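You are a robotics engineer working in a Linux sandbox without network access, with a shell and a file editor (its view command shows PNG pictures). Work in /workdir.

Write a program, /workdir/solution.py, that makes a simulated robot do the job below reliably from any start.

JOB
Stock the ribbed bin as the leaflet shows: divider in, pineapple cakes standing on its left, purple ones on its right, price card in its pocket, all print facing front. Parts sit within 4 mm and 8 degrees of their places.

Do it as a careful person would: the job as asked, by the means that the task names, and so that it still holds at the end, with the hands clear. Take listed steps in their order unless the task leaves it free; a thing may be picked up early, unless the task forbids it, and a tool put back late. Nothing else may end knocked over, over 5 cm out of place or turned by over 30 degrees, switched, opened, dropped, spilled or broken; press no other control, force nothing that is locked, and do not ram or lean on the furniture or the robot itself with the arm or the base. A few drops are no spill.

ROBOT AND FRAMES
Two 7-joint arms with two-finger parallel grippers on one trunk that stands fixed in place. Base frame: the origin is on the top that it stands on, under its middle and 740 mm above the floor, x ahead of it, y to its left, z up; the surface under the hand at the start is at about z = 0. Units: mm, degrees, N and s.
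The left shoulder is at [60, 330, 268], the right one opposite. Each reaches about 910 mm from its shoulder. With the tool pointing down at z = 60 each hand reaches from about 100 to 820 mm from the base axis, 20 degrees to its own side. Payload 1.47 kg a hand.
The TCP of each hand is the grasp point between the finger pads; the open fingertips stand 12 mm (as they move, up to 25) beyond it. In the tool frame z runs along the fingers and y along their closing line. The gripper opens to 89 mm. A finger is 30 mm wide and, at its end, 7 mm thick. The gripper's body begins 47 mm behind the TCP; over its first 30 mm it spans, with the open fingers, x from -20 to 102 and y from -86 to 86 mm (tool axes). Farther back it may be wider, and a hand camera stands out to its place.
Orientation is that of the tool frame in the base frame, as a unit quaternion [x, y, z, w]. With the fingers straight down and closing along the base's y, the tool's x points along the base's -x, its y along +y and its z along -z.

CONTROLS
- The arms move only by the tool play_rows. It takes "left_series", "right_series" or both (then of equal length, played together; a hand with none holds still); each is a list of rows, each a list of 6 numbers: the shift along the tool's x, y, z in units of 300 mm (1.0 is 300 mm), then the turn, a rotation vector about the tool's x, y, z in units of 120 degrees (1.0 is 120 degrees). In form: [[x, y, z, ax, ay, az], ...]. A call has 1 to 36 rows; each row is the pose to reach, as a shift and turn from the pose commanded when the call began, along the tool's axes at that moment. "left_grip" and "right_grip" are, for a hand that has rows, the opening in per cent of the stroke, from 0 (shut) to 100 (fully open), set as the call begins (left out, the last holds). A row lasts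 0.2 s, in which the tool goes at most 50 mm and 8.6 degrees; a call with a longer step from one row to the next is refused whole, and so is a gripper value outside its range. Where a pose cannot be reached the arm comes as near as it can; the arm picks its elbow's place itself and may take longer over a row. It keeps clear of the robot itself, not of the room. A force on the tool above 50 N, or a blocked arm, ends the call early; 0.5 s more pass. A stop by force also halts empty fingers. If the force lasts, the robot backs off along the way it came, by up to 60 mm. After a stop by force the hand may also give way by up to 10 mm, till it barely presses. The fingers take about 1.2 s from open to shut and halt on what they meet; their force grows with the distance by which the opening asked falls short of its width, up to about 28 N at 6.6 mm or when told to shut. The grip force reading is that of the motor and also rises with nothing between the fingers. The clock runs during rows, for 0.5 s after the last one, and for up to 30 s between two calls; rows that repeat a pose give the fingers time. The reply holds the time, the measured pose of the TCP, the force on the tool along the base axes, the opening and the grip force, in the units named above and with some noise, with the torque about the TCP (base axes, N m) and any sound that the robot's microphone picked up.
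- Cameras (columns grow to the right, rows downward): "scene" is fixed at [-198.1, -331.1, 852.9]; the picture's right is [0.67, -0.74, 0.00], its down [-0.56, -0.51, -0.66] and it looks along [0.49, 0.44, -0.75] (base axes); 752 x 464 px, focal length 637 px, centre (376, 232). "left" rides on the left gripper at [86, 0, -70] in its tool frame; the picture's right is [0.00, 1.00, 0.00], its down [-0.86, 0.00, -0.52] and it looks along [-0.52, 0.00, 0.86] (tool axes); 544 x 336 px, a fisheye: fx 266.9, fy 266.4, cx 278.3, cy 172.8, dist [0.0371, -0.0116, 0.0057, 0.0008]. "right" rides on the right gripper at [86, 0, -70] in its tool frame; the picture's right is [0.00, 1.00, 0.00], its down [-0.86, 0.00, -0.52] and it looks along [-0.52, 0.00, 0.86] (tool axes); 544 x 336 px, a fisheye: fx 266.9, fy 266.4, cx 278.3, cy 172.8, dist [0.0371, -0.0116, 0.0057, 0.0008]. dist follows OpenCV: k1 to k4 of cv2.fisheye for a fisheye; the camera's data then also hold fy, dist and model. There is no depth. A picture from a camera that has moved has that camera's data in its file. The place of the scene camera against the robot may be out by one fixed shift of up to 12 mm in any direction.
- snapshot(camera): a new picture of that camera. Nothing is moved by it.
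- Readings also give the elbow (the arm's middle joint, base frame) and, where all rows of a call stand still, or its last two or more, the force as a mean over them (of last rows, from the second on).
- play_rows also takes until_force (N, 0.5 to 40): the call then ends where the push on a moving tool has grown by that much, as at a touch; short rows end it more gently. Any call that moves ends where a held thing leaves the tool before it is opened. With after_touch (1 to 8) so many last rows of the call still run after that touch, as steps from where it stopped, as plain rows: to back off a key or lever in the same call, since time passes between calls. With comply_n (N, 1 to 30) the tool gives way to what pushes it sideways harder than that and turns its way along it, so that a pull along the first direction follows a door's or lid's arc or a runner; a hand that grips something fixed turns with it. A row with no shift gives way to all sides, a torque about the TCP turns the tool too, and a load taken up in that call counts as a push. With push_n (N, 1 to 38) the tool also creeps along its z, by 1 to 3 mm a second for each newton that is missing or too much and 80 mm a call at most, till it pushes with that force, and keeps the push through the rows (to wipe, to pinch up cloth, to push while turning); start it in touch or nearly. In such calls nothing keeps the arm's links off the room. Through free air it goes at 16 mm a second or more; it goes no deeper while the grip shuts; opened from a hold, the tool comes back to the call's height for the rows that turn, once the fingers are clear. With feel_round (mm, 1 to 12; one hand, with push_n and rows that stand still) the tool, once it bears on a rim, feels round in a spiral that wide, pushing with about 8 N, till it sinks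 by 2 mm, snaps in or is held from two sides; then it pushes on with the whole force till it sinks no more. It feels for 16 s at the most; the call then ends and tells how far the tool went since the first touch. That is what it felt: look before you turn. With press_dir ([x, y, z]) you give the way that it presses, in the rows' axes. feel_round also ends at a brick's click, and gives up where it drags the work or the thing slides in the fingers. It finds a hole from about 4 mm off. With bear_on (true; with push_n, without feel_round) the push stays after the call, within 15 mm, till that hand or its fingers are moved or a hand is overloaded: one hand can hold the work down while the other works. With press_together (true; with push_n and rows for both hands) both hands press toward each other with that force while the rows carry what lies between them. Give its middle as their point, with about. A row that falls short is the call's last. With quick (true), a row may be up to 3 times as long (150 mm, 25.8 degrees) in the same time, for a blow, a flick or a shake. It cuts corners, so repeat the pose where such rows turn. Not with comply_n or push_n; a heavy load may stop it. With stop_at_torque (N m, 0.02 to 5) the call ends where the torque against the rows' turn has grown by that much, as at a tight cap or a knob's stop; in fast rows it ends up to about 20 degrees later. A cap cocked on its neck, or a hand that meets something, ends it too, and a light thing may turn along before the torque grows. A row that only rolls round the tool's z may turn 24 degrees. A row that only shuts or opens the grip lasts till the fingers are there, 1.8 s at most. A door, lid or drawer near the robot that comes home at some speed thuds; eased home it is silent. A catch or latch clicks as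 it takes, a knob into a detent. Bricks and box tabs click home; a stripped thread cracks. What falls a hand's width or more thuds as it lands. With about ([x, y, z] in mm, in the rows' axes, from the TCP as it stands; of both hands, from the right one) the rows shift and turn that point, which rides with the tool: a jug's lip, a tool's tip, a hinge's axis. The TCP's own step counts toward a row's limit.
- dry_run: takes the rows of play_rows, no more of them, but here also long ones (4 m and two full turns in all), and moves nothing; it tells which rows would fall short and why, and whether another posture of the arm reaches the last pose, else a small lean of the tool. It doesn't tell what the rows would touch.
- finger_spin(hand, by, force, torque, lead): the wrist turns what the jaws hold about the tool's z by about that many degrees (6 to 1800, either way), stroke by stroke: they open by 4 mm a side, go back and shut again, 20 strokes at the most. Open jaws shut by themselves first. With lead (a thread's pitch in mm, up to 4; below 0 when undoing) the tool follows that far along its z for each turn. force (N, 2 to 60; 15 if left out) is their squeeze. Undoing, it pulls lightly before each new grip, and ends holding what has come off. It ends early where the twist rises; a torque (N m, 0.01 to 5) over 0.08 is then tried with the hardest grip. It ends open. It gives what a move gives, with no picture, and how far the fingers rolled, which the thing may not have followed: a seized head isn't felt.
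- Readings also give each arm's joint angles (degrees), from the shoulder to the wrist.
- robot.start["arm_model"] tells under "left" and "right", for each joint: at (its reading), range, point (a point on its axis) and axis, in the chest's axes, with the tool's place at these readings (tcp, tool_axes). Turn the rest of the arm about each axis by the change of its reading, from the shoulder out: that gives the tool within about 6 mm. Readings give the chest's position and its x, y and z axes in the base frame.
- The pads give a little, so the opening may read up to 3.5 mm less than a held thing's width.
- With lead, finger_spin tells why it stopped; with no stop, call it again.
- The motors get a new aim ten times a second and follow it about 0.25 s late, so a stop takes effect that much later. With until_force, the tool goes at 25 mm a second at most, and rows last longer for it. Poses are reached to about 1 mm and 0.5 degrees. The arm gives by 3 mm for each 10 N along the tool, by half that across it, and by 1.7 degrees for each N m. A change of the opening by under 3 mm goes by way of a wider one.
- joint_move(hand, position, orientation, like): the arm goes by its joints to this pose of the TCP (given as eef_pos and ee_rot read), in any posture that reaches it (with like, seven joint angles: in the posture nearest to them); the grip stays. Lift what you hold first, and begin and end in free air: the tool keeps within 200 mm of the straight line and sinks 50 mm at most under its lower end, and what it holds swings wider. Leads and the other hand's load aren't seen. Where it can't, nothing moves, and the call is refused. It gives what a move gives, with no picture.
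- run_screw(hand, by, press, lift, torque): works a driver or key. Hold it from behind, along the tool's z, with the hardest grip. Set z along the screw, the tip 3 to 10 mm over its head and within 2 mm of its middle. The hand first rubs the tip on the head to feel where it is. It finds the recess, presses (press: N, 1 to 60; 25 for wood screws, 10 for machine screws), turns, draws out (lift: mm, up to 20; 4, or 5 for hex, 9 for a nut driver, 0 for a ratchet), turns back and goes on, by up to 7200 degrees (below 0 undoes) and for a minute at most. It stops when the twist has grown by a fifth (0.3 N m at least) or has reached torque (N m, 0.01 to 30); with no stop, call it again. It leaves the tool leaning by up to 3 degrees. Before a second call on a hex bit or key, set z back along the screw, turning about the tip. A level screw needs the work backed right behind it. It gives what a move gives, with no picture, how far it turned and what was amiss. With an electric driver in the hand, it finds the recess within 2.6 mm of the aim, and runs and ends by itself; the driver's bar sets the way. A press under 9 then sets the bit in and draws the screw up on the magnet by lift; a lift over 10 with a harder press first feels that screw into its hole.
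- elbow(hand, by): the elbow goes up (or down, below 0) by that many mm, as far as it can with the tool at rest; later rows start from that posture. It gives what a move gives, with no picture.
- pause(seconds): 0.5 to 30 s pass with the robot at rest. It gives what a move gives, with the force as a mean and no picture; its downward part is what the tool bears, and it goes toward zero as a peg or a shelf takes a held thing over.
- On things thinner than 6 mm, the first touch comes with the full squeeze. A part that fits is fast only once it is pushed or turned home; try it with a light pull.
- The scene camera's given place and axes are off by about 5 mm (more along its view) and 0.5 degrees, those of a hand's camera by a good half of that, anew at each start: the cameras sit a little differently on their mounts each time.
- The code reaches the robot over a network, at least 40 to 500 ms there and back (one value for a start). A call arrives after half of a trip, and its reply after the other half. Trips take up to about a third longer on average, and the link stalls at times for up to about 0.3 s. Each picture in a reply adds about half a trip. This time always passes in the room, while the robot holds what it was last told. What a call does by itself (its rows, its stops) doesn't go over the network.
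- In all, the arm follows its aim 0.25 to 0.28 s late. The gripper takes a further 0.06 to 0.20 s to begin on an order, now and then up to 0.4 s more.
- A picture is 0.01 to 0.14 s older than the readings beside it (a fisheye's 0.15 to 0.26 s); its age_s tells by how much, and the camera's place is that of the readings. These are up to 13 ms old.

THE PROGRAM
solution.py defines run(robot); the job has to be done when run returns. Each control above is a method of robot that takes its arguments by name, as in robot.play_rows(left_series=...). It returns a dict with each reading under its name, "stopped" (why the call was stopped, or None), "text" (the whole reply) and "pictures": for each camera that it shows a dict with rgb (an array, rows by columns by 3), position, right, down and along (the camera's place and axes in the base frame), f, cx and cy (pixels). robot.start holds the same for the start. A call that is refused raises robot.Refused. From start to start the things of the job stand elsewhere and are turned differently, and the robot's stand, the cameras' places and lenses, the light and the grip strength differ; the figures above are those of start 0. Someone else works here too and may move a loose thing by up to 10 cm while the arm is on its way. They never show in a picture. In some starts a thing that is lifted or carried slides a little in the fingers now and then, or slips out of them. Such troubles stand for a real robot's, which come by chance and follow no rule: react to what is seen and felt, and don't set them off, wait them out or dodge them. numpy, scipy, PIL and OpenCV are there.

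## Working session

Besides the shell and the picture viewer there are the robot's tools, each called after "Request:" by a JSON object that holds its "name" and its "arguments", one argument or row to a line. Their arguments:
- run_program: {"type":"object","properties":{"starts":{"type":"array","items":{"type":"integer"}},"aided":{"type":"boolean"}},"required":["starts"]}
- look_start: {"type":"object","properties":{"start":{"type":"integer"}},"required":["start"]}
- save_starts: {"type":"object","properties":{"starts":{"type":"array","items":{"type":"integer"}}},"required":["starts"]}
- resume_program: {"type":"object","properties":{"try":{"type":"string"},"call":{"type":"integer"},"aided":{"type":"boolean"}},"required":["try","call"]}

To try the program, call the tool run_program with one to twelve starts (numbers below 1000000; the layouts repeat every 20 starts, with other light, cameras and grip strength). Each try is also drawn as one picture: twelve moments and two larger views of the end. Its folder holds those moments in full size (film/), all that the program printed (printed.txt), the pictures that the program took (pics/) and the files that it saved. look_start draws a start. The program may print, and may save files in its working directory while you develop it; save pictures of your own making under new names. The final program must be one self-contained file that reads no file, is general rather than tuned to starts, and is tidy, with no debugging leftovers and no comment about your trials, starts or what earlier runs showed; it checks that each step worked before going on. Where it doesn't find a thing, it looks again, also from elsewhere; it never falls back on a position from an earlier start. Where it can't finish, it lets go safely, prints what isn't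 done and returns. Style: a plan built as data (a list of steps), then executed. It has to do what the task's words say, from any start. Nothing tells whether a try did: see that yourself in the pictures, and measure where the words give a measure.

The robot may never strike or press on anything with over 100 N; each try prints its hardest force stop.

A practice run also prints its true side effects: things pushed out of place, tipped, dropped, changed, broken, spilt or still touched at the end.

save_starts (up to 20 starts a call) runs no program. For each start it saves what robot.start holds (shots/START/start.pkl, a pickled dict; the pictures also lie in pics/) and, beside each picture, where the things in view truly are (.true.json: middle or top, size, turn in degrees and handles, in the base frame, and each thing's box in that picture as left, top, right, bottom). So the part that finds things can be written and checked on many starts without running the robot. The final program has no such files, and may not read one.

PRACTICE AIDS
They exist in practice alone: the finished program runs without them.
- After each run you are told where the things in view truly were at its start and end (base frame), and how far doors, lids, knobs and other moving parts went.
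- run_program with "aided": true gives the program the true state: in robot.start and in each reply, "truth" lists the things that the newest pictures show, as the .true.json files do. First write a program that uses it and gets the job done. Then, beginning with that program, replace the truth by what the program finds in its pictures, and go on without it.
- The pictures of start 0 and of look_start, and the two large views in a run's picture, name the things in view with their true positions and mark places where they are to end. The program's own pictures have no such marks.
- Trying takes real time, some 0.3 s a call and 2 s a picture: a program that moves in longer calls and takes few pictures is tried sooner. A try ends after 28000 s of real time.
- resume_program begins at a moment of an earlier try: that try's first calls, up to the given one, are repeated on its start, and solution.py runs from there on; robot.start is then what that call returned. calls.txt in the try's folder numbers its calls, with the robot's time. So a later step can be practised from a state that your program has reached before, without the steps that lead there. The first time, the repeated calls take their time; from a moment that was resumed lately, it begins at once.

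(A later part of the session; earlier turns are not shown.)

```bash
cd /workdir/src; wc -l p?.py; cat p1.py p2.py
```

```text
  209 p1.py
  212 p2.py
  253 p3.py
  125 p4.py
  123 p5.py
  344 p6.py
  284 p7.py
   13 p8.py
 1563 total
"""Stock the ribbed bin: divider, pineapple cakes, purple cakes, price card.

Lengths are in mm, angles in degrees, and poses are 4 x 4 matrices. The frame of a part has x through
its thickness (the print faces -x), y along its length and z up. The frame of the bin lies under the
middle of its ribs, with x from the card pocket to the back wall and y to its left.
"""
import itertools
from collections import Counter
from dataclasses import dataclass, replace
from functools import cache, cached_property
from operator import itemgetter

import cv2
import numpy as np
from scipy.ndimage import map_coordinates
from scipy.optimize import least_squares, linear_sum_assignment
from scipy.spatial.transform import Rotation

first = itemgetter(0)


# ---------------------------------------------------------------- poses

def frame(x=0.0, y=0.0, z=0.0, yaw=0.0, pitch=0.0, roll=0.0):
    pose = np.eye(4)
    pose[:3, :3] = Rotation.from_euler('ZYX', [yaw, pitch, roll], degrees=True).as_matrix()
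    pose[:3, 3] = x, y, z
    return pose


def twist(steps):
    """The pose of a shift (three numbers) and a rotation vector (three more), or an array of such poses."""
    steps = np.array(steps, float)
    poses = np.tile(np.eye(4), (*steps.shape[:-1], 1, 1))
    poses.reshape(-1, 4, 4)[:, :3, :3] = Rotation.from_rotvec(steps.reshape(-1, 6)[:, 3:], degrees=True).as_matrix()
    poses[..., :3, 3] = steps[..., :3]
    return poses


def between(a, b):
    """The shift and rotation vector that lead from pose a to pose b, along the axes of a."""
    step = np.linalg.inv(a) @ b
    return np.r_[step[:3, 3], Rotation.from_matrix(step[:3, :3]).as_rotvec(degrees=True)]


def carry(pose, points):
    return np.asarray(points, float) @ pose[:3, :3].T + pose[:3, 3]


def carry_all(poses, points):
    return points @ poses[..., :3, :3].swapaxes(-1, -2) + poses[..., None, :3, 3]


def local(pose, points):
    return (np.asarray(points, float) - pose[:3, 3]) @ pose[:3, :3]


def at_height(pose, z):
    moved = pose.copy()
    moved[2, 3] = z
    return moved


def raised(pose, by):
    return at_height(pose, pose[2, 3] + by)


def levelled(pose):
    return frame(*pose[:2, 3], 0, yaw_of(pose))


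def distance(a, b):
    return np.linalg.norm(a[:3, 3] - b[:3, 3])


def tool(x, y, z, yaw, lean=0.0):
    """A tool pointing down. At yaw 0 its camera is towards -x; the lean tips its wrist away from the camera."""
    return frame(x, y, z, yaw, 180 + lean)


def wrap(angle):
    return (angle + 180) % 360 - 180


def heading(vector):
    return np.degrees(np.arctan2(vector[1], vector[0]))


def tilt_of(pose):
    """How far a tool is from pointing down."""
    return np.degrees(np.arccos(np.clip(-pose[2, 2], -1, 1)))


def yaw_of(pose):
    return wrap(heading(pose[:, 1]) - 90)


# ---------------------------------------------------------------- shapes

class Prism:
    """A convex outline in x and z, drawn out along y, with points along its edges."""

    def __init__(self, outline, length, spacing=5.0):
        outline = cv2.convexHull(np.float32(outline))[:, 0].astype(float)
        count = len(outline)
        near = np.insert(outline, 1, -length / 2, axis=1)
        far = np.insert(outline, 1, length / 2, axis=1)
        sides = np.cross([0, 1, 0], np.roll(near, -1, 0) - near)
        normals = np.vstack([sides / np.linalg.norm(sides, axis=1, keepdims=True), [0, -1, 0], [0, 1, 0]])
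        self.corners = np.vstack([near, far])
        self.normals, self.reach = normals, (self.corners @ normals.T).max(0)
        samples = []
        for i in range(count):
            j = (i + 1) % count
            for a, b, faces in ((near[i], far[i], [(i - 1) % count, i]), (near[i], near[j], [i, count]),
                                (far[i], far[j], [i, count + 1])):
                upper, lower = sorted(normals[faces], key=lambda normal: -normal[2])
                span = np.linalg.norm(b - a)
                steps = max(1, int(span / spacing))
                samples += [(a + (b - a) * (k + 0.5) / steps, (b - a) / span, upper, lower) for k in range(steps)]
        self.points, self.tangents, self.upper, self.lower = np.array(samples).transpose(1, 0, 2)

    def hides(self, pose, points, eye):
        """Which of the points this solid, standing at the pose, hides from the eye."""
        points = local(pose, points)
        depth = self.reach - 0.15 - points @ self.normals.T
        slope = (local(pose, eye) - points) @ self.normals.T
        crossing = depth / np.where(abs(slope) < 1e-9, 1e-9, slope)
        return np.where(slope < 0, crossing, 0).max(-1, initial=0) < np.where(slope >= 0, crossing, 1).min(-1, initial=1)

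    def distances(self, pose, points):
        """About how far the points are outside this solid; below zero inside it."""
        return (local(pose, points) @ self.normals.T - self.reach).max(-1)


def clearance(these, those):
    """The room between two lists of (solid, pose); below zero where they overlap."""
    room = []
    for solids, others in ((these, those), (those, these)):
        points = np.concatenate([carry(pose, solid.points) for solid, pose in others])
        room += [solid.distances(pose, points).min() for solid, pose in solids]
    return min(room)


def near(solids, point, reach):
    return [(solid, pose) for solid, pose in solids if solid.distances(pose, point) < reach]


def placed(pose, solids):
    return [(solid, pose @ where) for solid, where in solids]


def box(thickness, length, low, high, spacing=5.0):
    half = thickness / 2
    return Prism([(-half, low), (half, low), (half, high), (-half, high)], length, spacing)


HALF_TURN = frame(yaw=180)
PITCH = 44.0
COLUMN = 54.0
CAKE_RADIUS = 27.3
RIB = Prism([(-6, 3), (6, 3), (6, 34.3), (2.2, 41.1), (-2.2, 41.1), (-6, 34.3)], 42.7)
RIBS = [frame((k - 2.5) * PITCH, side * COLUMN) for k in range(6) for side in (1, -1)]
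GUIDE = box(11, 12, 0, 58)
TRAY = box(270, 200, 0, 11.4, spacing=4)
PILLOW = [(-3, -37), (3, -37), (15, -22), (15, 22), (3, 38), (-3, 38), (-15, 22), (-15, -22)]
PACK = Prism(PILLOW, 98)
PACK_BODY = [(Prism(PILLOW, 56), frame()), (box(4, 96, -37, 37), frame())]
DIVIDER = box(3, 252, -44, 44)
CARD = box(2, 90, -27, 27, spacing=3)


@cache
def hand(gap):
    """The solids of a gripper in its tool frame."""
    inner, tip = gap / 2, 25 - 13 * (gap / 89) ** 2.5
    knuckle = (49 + 0.4 * gap, -44 - 24 * (gap / 89) ** 2)
    finger = Prism([(inner, tip), (inner + 7, tip), (inner + 12, tip - 9), (inner + 12, tip - 42), (inner, tip - 42)], 32)
    link = Prism([(inner + 2, tip - 42), (inner + 12, tip - 38), knuckle, (45, -85), (30, -50)], 26, spacing=8)
    body = Prism([(-22, -47), (22, -47), (37, -160), (-37, -160)], 102, spacing=12)
    camera = Prism([(-58, -125), (-58, -81), (75, -66), (102, -64), (108, -100), (35, -130)], 38, spacing=12)
    return ([(solid, frame(yaw=yaw)) for solid in (finger, link) for yaw in (90, -90)]
            + [(solid, frame()) for solid in (body, camera, box(90, 90, -330, -160, spacing=30))])


def bulge(y, z):
    """Half the thickness of a pack at a point of its face."""
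    return 14.5 * np.maximum(1 - (abs(y) / 42) ** 3.6, 0) * np.sqrt(np.maximum(1 - (z / 37) ** 2, 0))


@dataclass(frozen=True)
class Kind:
    """How parts of one kind are shaped and handled."""
    solid: Prism
    middle: float       # height of its middle over its lower edge
    grip: float         # height of the TCP over its middle
    widths: tuple       # gaps that the shut fingers may read when they hold it
    opening: float      # gap of the fingers round it
    offsets: tuple      # where along its length it may be held
    leans: tuple        # how far the tool may lean along its length
    sag: float          # how far it may have slid down in the fingers and still count as home when it touches


CAKES = {'pineapple': COLUMN, 'purple': -COLUMN}
KINDS = {
    'divider': Kind(DIVIDER, 44, 26, (1, 6), 22, (0,), (0,), 25),
    'card': Kind(CARD, 27, 28, (0.8, 5), 18, (22, -22), (0, 15, 30), 13),
    **dict.fromkeys(CAKES, Kind(PACK, 37, 30, (24, 34), 33.5, (0,), (0, 15, 30), 22)),
}


# ---------------------------------------------------------------- pictures

def ramp(value, low, high):
    return np.clip((value - low) / (high - low), 0, 1)


@dataclass
class Lens:
    """What is learnt about one camera: the colour that it gives the table, and how it sits off its mount."""
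    table: np.ndarray = None
    mount: tuple = (0.0,) * 6
    known: bool = False


class View:
    """One picture, with the means to project points into it and to tell its colours apart."""

    def __init__(self, picture, lens):
        self.picture, self.lens = picture, lens
        left, _, right = np.linalg.svd(np.array([picture['right'], picture['down'], picture['along']], float).T)
        self.nominal = frame(*picture['position'])
        self.nominal[:3, :3] = left @ right
        self.rgb = picture['rgb'].astype(np.float32)
        if lens.table is None:
            lens.table = self.table_colour()

    def table_colour(self):
        pixels = self.rgb.reshape(-1, 3)
        pixels = pixels[(pixels.min(1) > 30) & (pixels.max(1) < 1.45 * pixels.min(1))]
        colour = np.median(pixels, 0)
        for _ in range(5):
            tint = np.log(pixels / colour)
            tint = abs(tint - tint.mean(1, keepdims=True)).max(1)
            colour = np.median(pixels[tint <= max(0.04, np.percentile(tint, 20))], 0)
        return colour

    @property
    def pose(self):
        return self.nominal @ twist(self.lens.mount)

    @property
    def eye(self):
        return self.pose[:3, 3]

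    def project(self, points):
        picture, ray = self.picture, local(self.pose, points)
        radius = np.hypot(ray[..., 0], ray[..., 1]) + 1e-9
        angle = np.arctan2(radius, ray[..., 2])
        if 'dist' in picture:
            bent = angle * np.polyval([*picture['dist'][::-1], 1], angle ** 2)
        else:
            bent = np.tan(np.minimum(angle, 1.4))
        focal = [picture['f'], picture.get('fy', picture['f'])]
        return ray[..., :2] * (bent / radius)[..., None] * focal + [picture['cx'], picture['cy']]

    def inside(self, pixels, margin=2):
        return ((pixels >= margin) & (pixels <= np.array(self.rgb.shape[1::-1]) - 1 - margin)).all(-1)

    def sample(self, name, points):
        """A map's values where the points show; zero outside the picture."""
        pixels = self.project(points).astype(np.float32)
        flat = pixels.reshape(-1, pixels.shape[-2], 2)
        return cv2.remap(self.maps[name], flat, None, cv2.INTER_LINEAR).reshape(pixels.shape[:-1])

    @cached_property
    def maps(self):
        """Maps of the picture, each high where its namesake shows."""
        red, green, blue = cv2.split((cv2.GaussianBlur(self.rgb, (0, 0), 0.6) + 2) / self.lens.table.astype(np.float32))
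        total = red + green + blue
        warm, cool = (red - green) / total, (blue - (red + green) / 2) / total
        lit = ramp(np.maximum(red, blue), 0.2, 0.3)
        strength = np.hypot(warm, cool)
        hue = np.degrees(np.arctan2(cool, warm)) + 28 * strength

        def hues(low, high, soft=3):
            return ramp(hue, low - soft, low + soft) * ramp(hue, high + soft, high - soft) * lit

        maps = {
            'light': total / 3,
            'cool': cool * lit,
            'divider edge': red - green,
            'card edge': total / 3,
            'blue edge': (blue - red) * 1.5,
            'brown edge': red - blue,
            'pineapple cake': red - 0.7 * blue,
            'purple cake': 1.5 * red - 1.6 * green + 0.5 * blue,
            'grey': ramp(strength, 0.07, 0.04) * ramp(total, 1.2, 1.6),
            'blue': hues(103, 142) * ramp(strength, 0.03, 0.16),
            'brown': hues(-53, -39) * ramp(strength, 0.04, 0.15) * ramp(strength, 0.31, 0.26),
            'purple': hues(18, 80) * ramp(strength, 0.04, 0.12),
            'pineapple': hues(-72, -42, 2) * ramp(strength - 0.014 * (hue + 47), 0.22, 0.28) * ramp(strength, 0.08, 0.14),
            'divider': hues(-41, -24, 2) * ramp(warm, 0.14, 0.28),
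            'card': ramp(((red + blue) / 2 - green) / total, 0.008, 0.018) * ramp(strength, 0.12, 0.08) * ramp(total, 1.6, 2),
            'lime': hues(-108, -84) * ramp(strength, 0.05, 0.15),
            'dark': 1 - lit,
        }
        relief = maps['light'] / cv2.medianBlur((maps['light'] * 100).clip(1, 255).astype(np.uint8), 31) * 100 - 1
        maps['ridge'] = relief.clip(-0.15, 0.15) / 0.15 * maps['grey']
        for tray in ('blue', 'brown'):
            maps[tray + ' tray'] = maps[tray] - maps['grey']
        return {name: values.astype(np.float32) for name, values in maps.items()}


# ---------------------------------------------------------------- finding things

MOUNT_DOUBT = (2, 2, 3, 0.15, 0.15, 0.15)


def search(view, marks, centre, reach, yaws, cell=2.5):
    """Coarse poses of an upright thing, best first. Marks are level patches: (map, z, weight, x, y, dx, dy)."""
    size = int(max(np.hypot(abs(x) + dx / 2, abs(y) + dy / 2) for *_, x, y, dx, dy in marks) / cell) + 1
    steps = np.arange(-size - int(reach / cell), size + int(reach / cell) + 1) * cell
    grid = np.stack(np.meshgrid(steps + centre[0], steps + centre[1]), -1)
    layers = {key: view.sample(key[0], np.insert(grid, 2, key[1], axis=2)) for key in {mark[:2] for mark in marks}}
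    found = []
    for yaw in yaws:
        stencils = {key: np.zeros((2 * size + 1,) * 2, np.float32) for key in layers}
        for name, z, weight, x, y, dx, dy in marks:
            corners = carry(frame(yaw=yaw), [(x + i * dx / 2, y + j * dy / 2, 0)
                                             for i, j in ((-1, -1), (1, -1), (1, 1), (-1, 1))])
            cv2.fillConvexPoly(stencils[name, z], np.int32((corners[:, :2] / cell + size) * 16), weight, shift=4)
        score = sum(cv2.matchTemplate(layers[key], stencils[key], cv2.TM_CCORR) for key in layers)
        _, best, _, (i, j) = cv2.minMaxLoc(score)
        total = sum(abs(stencil).sum() for stencil in stencils.values())
        found.append((best / total, frame(*grid[j + size, i + size], 0, yaw)))
    return sorted(found, key=first, reverse=True)


def edge_points(view, solid, pose, name, blockers):
    """Points on a solid's edges that the view should show, each with a point along and a point inside the edge."""
    sight = local(pose, view.eye) - solid.points
    sight /= np.linalg.norm(sight, axis=1, keepdims=True)
    upper, lower = (sight * solid.upper).sum(1) > 0.03, (sight * solid.lower).sum(1) > 0.03
    inward = -solid.upper - solid.lower
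    shown = upper != lower
    if name == 'light' and solid is RIB:
        shown = upper & (solid.upper[:, 2] > 0.1)
        inward = solid.upper * (solid.upper * solid.lower).sum(1, keepdims=True) - solid.lower
    points = carry(pose, np.stack([solid.points, solid.points + solid.tangents / 10, solid.points + inward / 10], 1)[shown])
    for blocker, where in blockers:
        points = points[~blocker.hides(where, points[:, 0], view.eye)]
    return points[view.inside(view.project(points[:, 0]), 4)]


def match_edges(view, name, points, span):
    """Where the map rises most steeply across each edge point: (pixels, normals, weights, usable)."""
    here, along, inner = view.project(points).transpose(1, 0, 2)
    normal = (along - here)[:, ::-1] * [-1, 1]
    normal *= (np.sign((normal * (inner - here)).sum(1)) / np.linalg.norm(normal, axis=1).clip(1e-9))[:, None]
    steps = np.arange(-span - 1, span + 1.01, 0.25)
    across = (here[:, None] + steps[:, None] * normal[:, None]).transpose(2, 0, 1)[::-1]
    profile = map_coordinates(view.maps[name], across, order=1, mode='nearest')
    rise = profile[:, 8:] - profile[:, :-8]
    peak = rise.argmax(1)
    index, rows = peak.clip(1, rise.shape[1] - 2), np.arange(len(peak))
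    before, top, after = rise[rows, index - 1], rise[rows, index], rise[rows, index + 1]
    offset = steps[index + 4] + 0.125 * (before - after) / np.minimum(before - 2 * top + after, -1e-6)
    full = 0.2
    weight = np.where((peak == index) & (top > full / 4), np.minimum(top / full, 1), 0)
    usable = map_coordinates(view.maps['dark'], across, order=1, mode='nearest').max(1) < 0.5
    return here + offset[:, None].clip(-span, span) * normal, normal, weight, usable


def tame(misfit, scale):
    """Misfits, shrunk where they exceed the scale so that stray matches count for little."""
    return np.sign(misfit) * scale * np.sqrt(np.log1p((misfit / scale) ** 2))


def fit_edges(views, solids, pose, slack, blockers=(), fixed=(), spans=(7, 4, 2.5, 1.5), lens=None):
    """Lay a thing's edges onto the views. Returns its pose and the share of edges borne out, both lengthwise and across.

    solids are (solid, pose in the thing, map); blockers ride with the thing and fixed ones stand in the room.
    slack is the doubt in each of the pose's six freedoms. With a lens, its mount is fitted as well.
    """
    slack = np.array(slack, float)
    free = np.flatnonzero(slack)
    doubt = np.r_[slack[free], MOUNT_DOUBT if lens else []]
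    guess = np.r_[np.zeros(len(free)), lens.mount if lens else []]

    def posed(numbers):
        step = np.zeros(6)
        step[free] = numbers[:len(free)]
        if lens:
            lens.mount = numbers[len(free):]
        return pose @ twist(step)

    def misfit(numbers):
        now = posed(numbers)
        return np.concatenate([((view.project(carry(now, points)) - pixels) * normal).sum(1)
                               for view, points, pixels, normal in matches])

    for span in spans:
        now, matches, weights, axes = posed(guess), [], [], []
        hiding = placed(now, blockers) + list(fixed)
        for view, name in itertools.product(views, sorted({name for *_, name in solids})):
            points = np.concatenate([edge_points(view, solid, now @ where, name, ())
                                     for solid, where, its in solids if its == name])
            for solid, where in hiding:
                points = points[~solid.hides(where, points[:, 0], view.eye)]
            pixels, normal, weight, usable = match_edges(view, name, points, span)
            matches.append((view, local(now, points[usable, 0]), pixels[usable], normal[usable]))
            weights.append(weight[usable])
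            axes.append(abs((points[usable, 1] - points[usable, 0]) @ now[:3, :3]).argmax(1))
        weights, axes = np.concatenate(weights), np.concatenate(axes)
        if np.count_nonzero(weights) < 12:
            return pose, 0.0
        guess = least_squares(lambda numbers: np.r_[tame(misfit(numbers) * weights, 0.15 * span + 0.1), 0.5 * numbers / doubt],
                              guess, x_scale=doubt, xtol=1e-4, ftol=1e-4).x
    borne, main = (abs(misfit(guess)) < 0.8) & (weights > 0), axes == np.bincount(axes).argmax()
    return posed(guess), min(borne[group].sum() / max(group.sum(), 10) for group in (main, ~main))
```

```bash
cd /workdir/src; cat p3.py
```

```text
ON_TABLE = (5, 5, 0, 0, 0, 3)
LOOSELY_ON_TABLE = (5, 5, 5, 0.3, 0.3, 3)
RIB_MARKS = ([('ridge', 38, -0.3, 0, side * COLUMN, 330, 44) for side in (1, -1)]
             + [('ridge', 38, 1.0, rib[0, 3], rib[1, 3], 8, 42) for rib in RIBS])


@dataclass(eq=False)
class Part:
    """A divider, pack or card, and its pose in the bin or tray that holds it."""
    name: str
    holder: 'Holder'
    seat: np.ndarray
    certainty: float = 0.0      # how clearly the print has been seen on the side where the seat has it
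    measured: bool = False      # whether it has been seen how far along its slot a pack stands

    @property
    def kind(self):
        return KINDS[self.name]

    @property
    def pose(self):
        return self.holder.pose @ self.seat

    @property
    def solid(self):
        return self.kind.solid, self.pose


class Holder:
    """A bin or tray that stands on the table."""

    def __init__(self, name, parts):
        self.name, self.all_parts, self.pose = name, parts, None

    @property
    def parts(self):
        return [part for part in self.all_parts if part.holder is self]

    @property
    def blockers(self):
        return [(part.kind.solid, part.seat) for part in self.parts]

    @property
    def solids(self):
        parts = [placed(part.pose, PACK_BODY) if part.name in CAKES else [part.solid] for part in self.parts]
        return sum(parts, placed(self.pose, self.body + [(RIB, rib) for rib in self.ribs]))

    def fit(self, view, pose, fixed):
        """The pose near the given one that best suits the view, and the share of its edges that the view bears out."""
        slack = ON_TABLE if view.lens.known else LOOSELY_ON_TABLE
        return fit_edges([view], self.edges, pose, slack, self.blockers, fixed, spans=(6, 4, 3, 2, 1.5))

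    def seek(self, view, centre, reach, fixed=()):
        """The pose at which the view shows it, anywhere within reach of the centre, or None."""
        yaws = np.arange(-90, 90, 3) + (0 if self.pose is None else yaw_of(self.pose))
        for _, pose in search(view, self.marks, centre, reach, yaws)[:3]:
            pose, share = self.fit(view, pose, fixed)
            if share > 0.4:
                return pose
        return None

    def follow(self, view, fixed=()):
        """Bring its pose up to date. False if the view doesn't show it near where it was."""
        pose, share = self.fit(view, self.pose, fixed)
        moved = abs(between(self.pose, pose)).max()
        if moved > 8 or share < (0.33 if moved < 3 else 0.5):
            return False
        self.pose = pose
        return True

    def orient(self, views):
        """Tell its two ends apart. False if the views leave that open."""
        turned = self.pose @ HALF_TURN
        lead = sum(self.sign(view, self.pose) - self.sign(view, turned) for view in views)
        if lead < -0.5:
            self.pose = turned
        return abs(lead) > 0.5

    def free_seats(self):
        """The poses, facing either way, at which a pack could stand in one of its empty slots."""
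        return [slot @ turn for slot in self.slots if not self.part_at(slot) for turn in (frame(), HALF_TURN)]

    def part_at(self, seat):
        return next((part for part in self.parts if distance(part.seat, seat) < 20), None)

    def take_stock(self, views):
        """Make the list of its parts agree with the views."""
        for place in [dict.fromkeys(CAKES, slot) for slot in self.slots] + self.stands:
            shares = {name: [colour_at(view, name, self.pose @ seat) for view in views] for name, seat in place.items()}
            share, name = max((np.mean(seen) if name in CAKES else max(seen), name) for name, seen in shares.items())
            part = self.part_at(place[name])
            if part and (share < 0.5 or part.name != name):
                part.holder = part = None
            if share >= 0.5:
                self.examine(part or self.add(name, place[name]), views)

    def examine(self, part, views):
        """Note which way the print of a part faces."""
        part.certainty += facing(views, part.name, part.pose)
        if part.certainty < 0:
            part.seat, part.certainty = part.seat @ HALF_TURN, -part.certainty

    def add(self, name, seat):
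        self.all_parts.append(Part(name, self, seat))
        return self.all_parts[-1]


class Tray(Holder):
    """A tray, with x along its rack and y towards the side that the rack is on."""

    middle = 35
    slots = [frame(k * PITCH, 35, 45) for k in range(-2, 3)]
    stands = [{'divider': frame(0, -66, 52, -90), 'card': frame(0, -65, 37, -90)}]
    ribs = [frame((k - 2.5) * PITCH, 35, 4) for k in range(6)]
    body = [(TRAY, frame(z=-2)), (box(200, 22, 0, 30), frame(0, -66))]

    def __init__(self, colour, parts):
        super().__init__(colour + ' tray', parts)
        self.edges = [(TRAY, frame(), colour + ' edge')]
        self.marks = [(self.name, 10, -1, 0, 0, 300, 230), (self.name, 10, 1, 0, 0, 270, 200)]

    def sign(self, view, pose):
        """How clearly the view shows packs on the side where this pose has the rack."""
        return sum(colour_at(view, name, pose @ slot) for name in CAKES for slot in self.slots) / len(self.slots)

    def examine(self, part, views):
        """Also note where along its stand the divider or the card is."""
        super().examine(part, views)
        if part.name not in CAKES:
            hiding = [other.solid for other in self.parts if other is not part]
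            pose, share = fit_edges(views, [(part.kind.solid, frame(), part.name + ' edge')], part.pose,
                                    (0.5, 5, 1, 0.3, 2, 0.3), fixed=hiding)
            if share > 0.4:
                part.seat = part.seat @ frame(y=local(part.pose, pose[:3, 3])[1])


class Bin(Holder):
    """The ribbed bin."""

    middle = 0
    slots = [frame(k * PITCH, y, 41) for y in CAKES.values() for k in range(2, -3, -1)]
    guides, pocket = frame(-4, 0, 48, 90), frame(-139.3, 0, 65)
    stands = [{'divider': guides}, {'card': pocket}]
    ribs = RIBS
    body = [(box(258, 219, 0, 4), frame(-4)), (box(13, 219, 0, 60), frame(-138)), (box(3, 219, 0, 105), frame(125)),
            *[(box(258, 3, 0, 105), frame(-4, y)) for y in (109.5, -109.5)]]

    def __init__(self, parts):
        super().__init__('bin', parts)

    @property
    def edges(self):
        return ([(RIB, rib, 'light') for rib in RIBS]
                + [(DIVIDER, part.seat, 'divider edge') for part in self.parts if part.name == 'divider'])

    @property
    def blockers(self):
        return super().blockers + [(RIB, rib) for rib in RIBS] + [(GUIDE, frame(x)) for x in (-127, 119)]

    @property
    def marks(self):
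        marks = list(RIB_MARKS)
        for part in self.parts:
            x, y = part.seat[:2, 3]
            if part.name == 'divider':
                marks += [('divider', z, weight, x, y, length, 5)
                          for z in (60, 88) for weight, length in ((-2, 330), (2, 252))]
            elif part.name in CAKES:
                marks.append((part.name, 60, 0.4, x, y, 22, 50))
        return marks

    @staticmethod
    def sign(view, pose):
        """How clearly the view shows the bluish card pocket at the end where this pose has it."""
        def tint(x, across):
            points = carry(pose, [(x, y, 54) for y in across])
            return np.median(view.sample('cool', points)) if view.inside(view.project(points)).all() else np.nan

        along, beside = np.arange(-40, 41, 5), np.r_[-75:-55:3, 57:76:3]
        strip = np.mean([tint(x, along) for x in (-142, -139, -136)])
        return np.nan_to_num((strip - np.max([tint(-160, along), tint(-139, beside)])) / 0.02)

    def calibrate(self, views, poses):
        """Fit a camera's mount and the bin's pose to views of the empty bin, given the pose that each shows."""
        lens, corners = views[0].lens, np.concatenate([carry(rib, RIB.corners) for rib in RIBS])
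        start = levelled(poses[0])
        shown = [view.project(carry(pose, corners)) for view, pose in zip(views, poses)]

        def misfit(numbers):
            lens.mount = numbers[3:]
            points = carry(start @ frame(*numbers[:2], 0, numbers[2]), corners)
            return np.concatenate([(view.project(points) - pixels).ravel() for view, pixels in zip(views, shown)]
                                  + [numbers[3:] / MOUNT_DOUBT])

        numbers = least_squares(misfit, np.zeros(9)).x
        lens.mount, lens.known = numbers[3:], True
        self.pose, share = fit_edges(views, self.edges, start @ frame(*numbers[:2], 0, numbers[2]), ON_TABLE,
                                     self.blockers, spans=(2.5, 1.5, 1.5), lens=lens)
        return share


def patch(x, ys, zs):
    return [(x, y, z) for y in ys for z in zs]


def colour_at(view, name, pose):
    """How much of a part's colour the view shows where it would be at this pose."""
    points = {
        'divider': patch(0, range(-110, 111, 10), (30, 36, 41)),
        'card': patch(0, range(-38, 39, 4), range(8, 24, 3)),
    }.get(name, [(x, y, 20) for x in range(-6, 7, 2) for y in range(-18, 19, 3)])
    return view.sample(name, carry(pose, points)).mean()


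def printed(view, name, pose):
    """How much the front of a part at this pose looks printed (above zero) or plain (below); zero if hidden."""
    in_front = ramp(-local(pose, view.eye)[0], 10, 60)
    if name not in CAKES:
        lime = view.sample('lime', carry(pose, patch(-1, range(-38, -9, 3), range(-10, 1, 2)))).mean()
        return (lime - 0.3) * in_front * (name == 'card')
    y, z = np.meshgrid(np.arange(-22.0, 23), np.arange(15.0, 25))
    points = carry(pose, np.dstack([-bulge(y, z), y, z]))
    light = view.sample('light', points)
    if light.min() == 0 or view.sample('dark', points).mean() > 0.3:
        return 0.0
    return np.log(abs(light[:, 2:] - light[:, :-2]).mean() / np.median(light) / 0.06) * in_front


def facing(views, name, pose):
    """Above zero if the part at this pose has its print on the front, below zero if on the back."""
    return sum(printed(view, name, pose) - printed(view, name, pose @ HALF_TURN) for view in views)


def cake_offset(view, name, pose):
    """How far along its length a pack stands off this pose, by the two ends of its cake; None if they don't show."""
    _, aside, above = local(pose, view.eye)
    offsets = np.arange(-14, 14.1, 0.25)
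    shifts = np.array([[(x, y, 0) for x in range(-8, 9)] for y in offsets])

    def level(point):
        return view.sample(name + ' cake', carry(pose, point + shifts))

    steps = []
    for end in (1, -1):
        angle = np.arctan2(above, aside) + end * np.arccos(CAKE_RADIUS / np.hypot(aside, above))
        outward = np.array([0, np.cos(angle), np.sin(angle)])
        fall = np.mean([level(outward * (CAKE_RADIUS - d)) - level(outward * (CAKE_RADIUS + d))
                        for d in (0.5, 1, 1.5, 2)], 0)
        steps.append(np.median(fall, 1).clip(0) / max(np.median(level(0)), 0.2) + 0.01)
    score = np.sqrt(steps[0] * steps[1])
    return offsets[score.argmax()] if score.max() > 0.05 else None
```

```bash
cd /workdir/src; cat p5.py p6.py
```

```text
# ---------------------------------------------------------------- the arms

HOVER = 185.0       # height of the TCP at which an empty hand travels and looks
CLEAR = 130.0       # height at which the lower edge of a part is carried


class Arm:
    """One arm with its gripper and camera."""

    def __init__(self, robot, hand):
        self.robot, self.hand, self.reply = robot, hand, robot.start
        self.side = 1 if hand == 'left' else -1
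        self.shoulder = np.array([60.0, 330.0 * self.side])
        self.rest = tool(310, 560, 270, -140) if hand == 'left' else tool(370, -450, 270, 160)
        self.aim, self.lens, self.opening = self.pose, Lens(), self.gap

    @property
    def pose(self):
        pose = frame(*self.reply[self.hand + '_eef_pos'])
        pose[:3, :3] = Rotation.from_quat(self.reply[self.hand + '_ee_rot']).as_matrix()
        return pose

    @property
    def gap(self):
        return self.reply[self.hand + '_finger_gap']

    @property
    def force(self):
        return np.array(self.reply[self.hand + '_wrist_force'])

    def bearing(self, pose):
        """The direction of the wrist from the shoulder."""
        return heading(carry(pose, [0, 0, -250])[:2] - self.shoulder)

    def roll(self, pose):
        """How far the last joint has to be turned from its middle."""
        return wrap(self.bearing(pose) - yaw_of(pose) - 180)

    def crowding(self, pose):
        """By how much a pose brings the hand too near a pillar of the robot, or too far from its shoulder."""
        tcp, wrist, camera = carry(pose, [(0, 0, 0), (0, 0, -250), (100, 0, -60)])[:, :2]
        own, other, span = self.shoulder, self.shoulder * [1, -1], np.linalg.norm
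        return sum(max(0, lack) for lack in (
            188 - span(wrist - own), 100 - span(camera - own), 228 - span(wrist - other), 170 - span(camera - other),
            210 - span(tcp - other), span(tcp - own) - 740))

    def rows(self, poses):
        return [(between(self.aim, pose) / [300, 300, 300, 120, 120, 120]).tolist() for pose in poses]

    def can_reach(self, poses, any_posture=False):
        text = self.robot.dry_run(**{self.hand + '_series': self.rows(poses)})['text']
        return 'fall short' not in text or (any_posture and 'another posture' in text)

    def move(self, way, pace=40, gap=None, touch=None, press=None, ease=False):
        """Go through the poses in straight lines, up to a touch or pressing down if so told. True on arrival."""
        poses, start = [], self.aim
        for pose in way:
            step = between(start, pose)
            count = int(np.ceil(max(np.linalg.norm(step[:3]) / pace, np.linalg.norm(step[3:]) / 6, 1)))
            poses += [start @ twist(step * k / count) for k in range(1, count + 1)]
            start = pose
        if ease:
            poses[-1:] = [start @ twist(-step / count * left) for left in (0.35, 0.12, 0.03, 0)]
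        options = {name: force for name, force in (('until_force', touch), ('push_n', press)) if force}
        if gap is not None:
            self.opening = gap
            options[self.hand + '_grip'] = float(min(gap / 0.888, 100))
        for first in range(0, len(poses), 36):
            batch = poses[first:first + 36]
            self.reply = self.robot.play_rows(**{self.hand + '_series': self.rows(batch)}, **options)
            if self.reply['stopped'] or 'out of reach' in self.reply['text']:
                self.aim = self.pose
                if 'changed' in (self.reply['stopped'] or ''):
                    self.aim[:3, :3] = batch[-1][:3, :3]
                return False
            self.aim = batch[-1].copy()
        return True

    def grip(self, gap):
        self.move([self.aim], gap=gap)

    def rise(self, height, pace=20):
        return self.move([at_height(self.aim, max(height, self.aim[2, 3]))], pace, ease=True)

    def travel(self, pose):
        """Go to a pose in free air, elbow up. True on arrival."""
        like = [-self.side * self.bearing(pose), -25, 0, 140, 0, 65, -self.side * self.roll(pose)]
        try:
            self.reply = self.robot.joint_move(hand=self.hand, position=pose[:3, 3].tolist(), like=list(map(float, like)),
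                                               orientation=Rotation.from_matrix(pose[:3, :3]).as_quat().tolist())
        except self.robot.Refused:
            way = self.arc(pose)
            return self.can_reach(way) and self.move(way, ease=True)
        self.aim = self.pose if self.reply['stopped'] else pose.copy()
        return not self.reply['stopped']

    def arc(self, goal):
        """Poses on a way round the shoulder that doesn't wind up the last joint."""
        def polar(pose):
            out = pose[:2, 3] - self.shoulder
            return np.array([heading(out), np.linalg.norm(out), pose[2, 3],
                             self.bearing(pose) - self.roll(pose) - 180, np.degrees(np.arcsin(pose[2, 0]))])

        way = np.linspace(polar(self.aim), polar(goal), 7)[1:-1]
        return [tool(*self.shoulder + frame(yaw=angle)[:2, 0] * radius, *rest) for angle, radius, *rest in way] + [goal]

    def look(self, gap=None):
        """A picture, taken once the arm and the fingers have come to rest."""
        self.move([self.aim] * 2, gap=gap)
        return View(self.robot.snapshot(camera=self.hand)['pictures'][self.hand], self.lens)

    def look_from(self, poses, gap=None):
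        """A picture from the first of the poses that is roomy and can be reached, or None."""
        for pose in sorted(poses, key=self.crowding)[:3]:
            if self.travel(pose):
                return self.look(gap)
        return None

    def over(self, spot, height, turn, lean, aside=0.0):
        """The pose over a spot at which the camera is turned that far from pointing away from the shoulder."""
        return tool(*spot[:2], height, heading(spot[:2] - self.shoulder) + turn - 180, lean) @ frame(y=aside)


# ---------------------------------------------------------------- the job

class Trouble(Exception):
    """The job cannot go on."""


@dataclass(frozen=True, eq=False)
class Step:
    """One part to be put in the bin."""
    text: str
    name: str
    seat: np.ndarray


PLAN = [
    Step('divider in its guides', 'divider', Bin.guides),
    *[Step(f'{name} cake in slot {round(slot[0, 3] / PITCH) + 3} from the front', name, slot)
      for name, column in CAKES.items() for slot in Bin.slots if slot[1, 3] == column],
    Step('price card in its pocket', 'card', Bin.pocket),
]


@dataclass(frozen=True, eq=False)
class Hold:
    """One way to hold a part: the arm, and the pose of its tool in the part's frame."""
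    arm: Arm
    grasp: np.ndarray

    def cost(self, source, goal):
        poses = source @ self.grasp, goal @ self.grasp
        return (5 * tilt_of(self.grasp) + max(abs(self.arm.roll(pose)) for pose in poses)
                + sum(20 * self.arm.crowding(pose) + weight * np.linalg.norm(pose[:2, 3] - self.arm.shoulder)
                      for pose, weight in zip(poses, (0.4, 0.1))))


class Job:
    """The arms, what is known of the things on the table, and the moves that put a part in its place."""

    def __init__(self, robot):
        self.arms = [Arm(robot, 'right'), Arm(robot, 'left')]
        self.arm = None
        self.parts = []
        self.bin = Bin(self.parts)
        self.trays = [Tray('blue', self.parts), Tray('brown', self.parts)]
        self.holders = [self.bin] + self.trays
        self.holds = {name: [Hold(arm, tool(0, offset, kind.grip + lean / 5, yaw, lean)) for arm in self.arms
                             for yaw in (90, -90) for lean in kind.leans for offset in kind.offsets]
                      for name, kind in KINDS.items()}
        self.attempts, self.barred = Counter(), set()

    def use(self, arm):
        """Work with this arm from now on, the other one standing aside."""
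        for other in self.arms:
            if other is not arm and self.arm in (None, other):
                other.rise(HOVER)
                if not other.travel(other.rest):
                    raise Trouble(f'the {other.hand} arm cannot get out of the way')
        self.arm = arm

    def nearest_arm(self, spot):
        return min(self.arms, key=lambda arm: np.linalg.norm(spot[:2] - arm.shoulder))

    # ------------------------------------------------------------ looking

    def survey(self):
        """Find the bin, learn how the cameras sit, and find the trays and what is in them."""
        for arm in self.arms:
            self.use(arm)
            spot = np.array([330, 110 + 290 * arm.side])
            view = arm.look_from([tool(*spot, 290, 180, 25)], gap=88)
            if self.bin.pose is None:
                self.locate(self.bin)
            self.calibrate()
            for tray in self.trays:
                pose = tray.seek(view, spot, 150) if view and tray.pose is None else None
                if pose is not None:
                    tray.pose = pose
                    tray.orient([view])
                    self.study(tray)
        for holder in self.trays * 2:
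            if holder.pose is None or self.missing():
                self.study(holder, thorough=True)
        if self.missing():
            raise Trouble('not found: ' + ', '.join(self.missing()))

    def missing(self):
        """The names of the parts that are needed but not known to be anywhere."""
        names = [step.name for step in PLAN]
        return [name for name in KINDS for _ in range(names.count(name) - len(self.known(name)))]

    def known(self, name):
        return [part for part in self.parts if part.name == name and part.holder]

    def locate(self, holder, held=None):
        """Look for a bin or tray from high up: round its last place, then all over the table."""
        spots = [np.array([330, y]) for y in (80, -150, 300, -330, 480)]
        if holder.pose is not None:
            spots = [holder.pose[:2, 3] + shift for shift in ((0, 0), (60, 80), (60, -80))] + spots
        for spot in spots:
            if not held and self.arm.crowding(tool(*spot, 0, 180)) > 0:
                self.use(self.nearest_arm(spot))
            poses = [self.arm.over(spot, 280, turn, 25) for turn in (0, 60, -60)]
            view = self.arm.look_from(poses, gap=None if held else 88)
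            pose = view and holder.seek(view, spot, 170, self.in_hand(held))
            if pose is not None:
                holder.pose = levelled(pose)
                holder.orient([view])
                return
        raise Trouble(f'the {holder.name} is not to be seen')

    def calibrate(self):
        """Look at the empty bin from several sides to learn how this arm's camera sits, and where the pocket is."""
        arm, seen = self.arm, []
        for turn, lean, aside in 2 * [(0, 20, 0), (85, 10, 45), (-85, 5, -45), (40, 10, -45), (-40, 10, 45)]:
            spot = self.bin.pose[:3, 3]
            view = arm.look_from([arm.over(spot, 205, turn, lean, shift) for shift in (aside, 0, -aside)])
            pose = view and self.bin.seek(view, spot, 130)
            if pose is None:
                continue
            self.bin.pose = levelled(pose)
            seen = [entry for entry in seen if distance(entry[1], pose) < 15] + [(view, pose)]
            views, poses = zip(*seen)
            if len(seen) >= 3 and self.bin.calibrate(views, poses) > 0.55:
                if self.bin.orient(views) or arm is not self.arms[0]:
                    return
        raise Trouble('the bin cannot be made out')

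    def study(self, holder, thorough=False):
        """Look into a bin or tray from towards both its ends, and note what stands in it."""
        if holder.pose is None:
            self.locate(holder)
        self.use(self.arm if holder is self.bin else self.nearest_arm(holder.pose[:3, 3]))
        for _ in range(3):
            yaws = [-90, 90] if thorough else [-90]
            if holder is self.bin and not thorough:
                yaws = [min((-90, 90), key=lambda yaw: abs(self.arm.roll(holder.pose @ tool(0, 0, 200, yaw))))]
            views = []
            for yaw, end in itertools.product(yaws, (-1, 1)):
                poses = [holder.pose @ tool(end * x, holder.middle, 200, yaw) for x in (66, 44, 22, 0)]
                view = self.arm.look_from(poses, gap=88)
                views += [view] if view else []
            if views and all([holder.follow(view) for view in views]):
                holder.take_stock(views)
                return
            self.locate(holder)
        raise Trouble(f'the {holder.name} cannot be made out')

    def in_hand(self, held):
        """The solid that the hand carries, where it hangs."""
        if not held:
            return []
        part, hold = held
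        return [(part.kind.solid, self.arm.aim @ np.linalg.inv(hold.grasp))]

    def measure(self, part, view):
        """Bring the pose of the part and its holder up to date. False if the view doesn't bear them out."""
        if not part.holder.follow(view):
            return False
        if part.name in CAKES:
            offset = cake_offset(view, part.name, part.pose)
            if offset is None or colour_at(view, part.name, part.pose) < 0.6:
                return False
            part.seat, part.measured = part.seat @ frame(y=offset * (abs(offset) > 1.3)), True
        return True

    # ------------------------------------------------------------ choosing

    def goal(self, part, seat):
        """The seat, turned round for the divider if that saves turning it."""
        turn = wrap(yaw_of(self.bin.pose @ seat) - yaw_of(part.pose))
        return seat @ HALF_TURN if part.name == 'divider' and abs(turn) > 90 else seat

    def stands_at(self, part, seat):
        """Whether the part has been seen to stand at this seat of the bin, print to the front."""
        if part.holder is not self.bin or (part.name in CAKES and not part.measured):
            return False
        off = between(self.goal(part, seat), part.seat)
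        return np.linalg.norm(off[:3]) < 2.1 and np.linalg.norm(off[3:]) < 6

    def steps_left(self):
        return [step for step in PLAN if not any(self.stands_at(part, step.seat) for part in self.known(step.name))]

    def best_hold(self, part, seat):
        """The cost of the best hold for taking the part to this seat of the bin, and that hold."""
        goal = self.bin.pose @ self.goal(part, seat)
        return min(((hold.cost(part.pose, goal) + 1e5 * ((part, hold) in self.barred), hold)
                    for hold in self.holds[part.name]), key=first)

    def choose(self, step):
        """The part for this step, such that the parts that are left suit the places that are left."""
        there = self.bin.part_at(step.seat)
        if there and there.name == step.name:
            return there
        parts = [part for part in self.known(step.name)
                 if not any(self.stands_at(part, other.seat) for other in PLAN if other.name == step.name)]
        if not parts:
            raise Trouble(f'no {step.name} is to be found')
        steps = [other for other in self.steps_left() if other.name == step.name][:len(parts)]
        costs = [[self.best_hold(part, other.seat)[0] for part in parts] for other in steps]
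        return parts[linear_sum_assignment(costs)[1][0]]

    # ------------------------------------------------------------ handling

    def attempt(self, step):
        """Take a part to the step's seat and look at the result. What is known afterwards tells how far that went."""
        self.attempts[step] += 1
        if self.attempts[step] > 8:
            raise Trouble(f'the {step.name} does not go in')
        part = self.choose(step)
        seat, (_, hold) = self.goal(part, step.seat), self.best_hold(part, step.seat)
        if self.hover(part, hold) and not self.stands_at(part, seat) and self.pick(part, hold, self.bin.pose @ seat):
            self.deliver(part, hold, seat)

    def deliver(self, part, hold, seat):
        """Put the part that the fingers have closed on into the bin, or else back, and see where it is."""
        source = part.holder, part.seat
        held = replace(hold, grasp=hold.grasp.copy())
        held.grasp[1, 3] = local(part.pose, self.arm.pose[:3, 3])[1]
        part.holder, part.measured = None, False
        if not self.place(part, held, self.bin, seat) and self.holding(part):
            self.barred.add((part, hold))
            if not self.place(part, held, *source) and self.holding(part):
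                raise Trouble(f'the {part.name} can be neither placed nor put back')
        if part.holder is None:
            print(f'The {part.name} slipped out of the fingers.')
            self.recount([source[0], self.bin])
        elif part.name not in CAKES or not self.measure(part, self.arm.look()):
            self.study(part.holder)
            self.recount([])

    def recount(self, holders):
        """Get back a part that has gone missing near the hand, or look for it, first in the given holders."""
        spot = self.arm.aim[:3, 3]
        self.arm.rise(HOVER)
        for name in self.missing():
            if name in CAKES:
                Rescue(self, name).run(spot)
        for holder in dict.fromkeys(holders + self.holders):
            if self.missing():
                self.study(holder)
        if self.missing():
            raise Trouble('lost: ' + ', '.join(self.missing()))

    def holding(self, part):
        return part.kind.widths[0] < self.arm.gap < part.kind.widths[1] and self.arm.opening == 0

    def hover(self, part, hold):
        """Bring the open hand over a part and look at it. False if it is out of reach or not where it was."""
        self.use(hold.arm)
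        if not self.arm.travel(at_height(part.pose @ hold.grasp, HOVER)):
            self.barred.add((part, hold))
            return False
        if not self.measure(part, self.arm.look(gap=part.kind.opening)):
            self.study(part.holder)
            self.recount([])
            return False
        return True

    def pick(self, part, hold, goal):
        """Close the fingers on the part under the hand. False if that didn't work, with the hand free again."""
        arm, holder, kind = self.arm, part.holder, part.kind
        grasp = part.pose @ hold.grasp
        if not (arm.can_reach([grasp]) and arm.can_reach([goal @ hold.grasp], any_posture=True)):
            self.barred.add((part, hold))
            return False
        grasp = at_height(grasp, self.lowest(holder, part.seat, grasp[2, 3]))
        arm.move([at_height(grasp, arm.aim[2, 3] - 10), raised(grasp, 40)], pace=25, ease=True)
        arm.move([grasp], pace=5, touch=6)
        if part.name in CAKES and 3 < arm.pose[2, 3] - grasp[2, 3] < 20:
            # The backs of the fingers have caught on the packs beside it: ease those apart.
            arm.move([at_height(grasp, arm.pose[2, 3] + 4)], gap=46)
            arm.grip(32)
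            arm.move([grasp], pace=4, touch=6)
        if arm.pose[2, 3] - grasp[2, 3] < 10:
            arm.grip(0)
            if self.holding(part):
                return True
            arm.grip(kind.opening)
        arm.rise(HOVER)
        self.study(holder)
        self.recount([])
        return False

    def lowest(self, holder, seat, height):
        """The height down to which the TCP may go: next to the bin's back wall the fingers have little room."""
        return max(height, 86) if holder is self.bin and seat[0, 3] > 80 else height

    def place(self, part, hold, holder, seat):
        """Carry the held part to a seat, lower it in and let go. False if it was lost or doesn't go in."""
        arm, home = self.arm, holder.pose @ seat @ hold.grasp
        height = CLEAR + part.kind.middle + hold.grasp[2, 3]
        if np.linalg.norm(between(arm.aim, home)) < 25:
            above = arm.aim[2, 3] + 4
            arm.move([at_height(arm.aim, above), at_height(home, above)], pace=4, ease=True)
            if self.lower(part, hold, holder, seat, [home]):
                return True
        for attempt in range(5):
            arm.rise(height)
            if not (self.holding(part) and arm.travel(at_height(holder.pose @ seat @ hold.grasp, height))):
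                return False
            view = arm.look()
            if not self.holding(part):
                return False
            if attempt == 2 or not holder.follow(view, self.in_hand((part, hold))):
                self.locate(holder, (part, hold))
                continue
            way = [holder.pose @ frame(x, 0, z) @ seat @ hold.grasp for x, z in self.entry(part, holder)]
            arm.move([at_height(way[0], height - 8)], pace=10, ease=True)
            if self.holding(part) and self.lower(part, hold, holder, seat, way):
                return True
        arm.rise(height)
        return False

    def lower(self, part, hold, holder, seat, way):
        """Lower the held part along the way, and let go if it comes to stand at about the right height."""
        arm, home = self.arm, (holder.pose @ seat @ hold.grasp)[2, 3]
        bottom = self.lowest(holder, seat, home - 8)
        way = [pose for pose in way if bottom < pose[2, 3] < arm.aim[2, 3]] + [at_height(way[-1], bottom)]
        touched = not arm.move(way, pace=5, touch=5)
        if not (self.holding(part) and (touched or part.name in CAKES) and arm.pose[2, 3] - home < part.kind.sag):
            return False
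        arm.grip(part.kind.opening + 0.5 if part.name in CAKES else 12)
        part.holder, part.seat = holder, seat
        arm.rise(HOVER)
        return True

    def entry(self, part, holder):
        """The way in, as offsets along the holder and up. The divider is first brought against the back wall."""
        if part.name == 'divider' and holder is self.bin:
            return [(-4, 86), (2, 84), (0.8, 80)]
        return [(0, 20)]

    def withdraw(self):
        """Let go, if need be after setting the load down gently, and take both hands out of the way."""
        arm = self.arm
        if arm and arm.opening == 0 and arm.gap > 0.8:
            arm.move([at_height(arm.aim, 40)], pace=5, touch=4)
            arm.grip(arm.gap + 8)
        for arm in self.arms:
            arm.rise(HOVER)
            if arm is self.arm:
                arm.travel(arm.rest)
```

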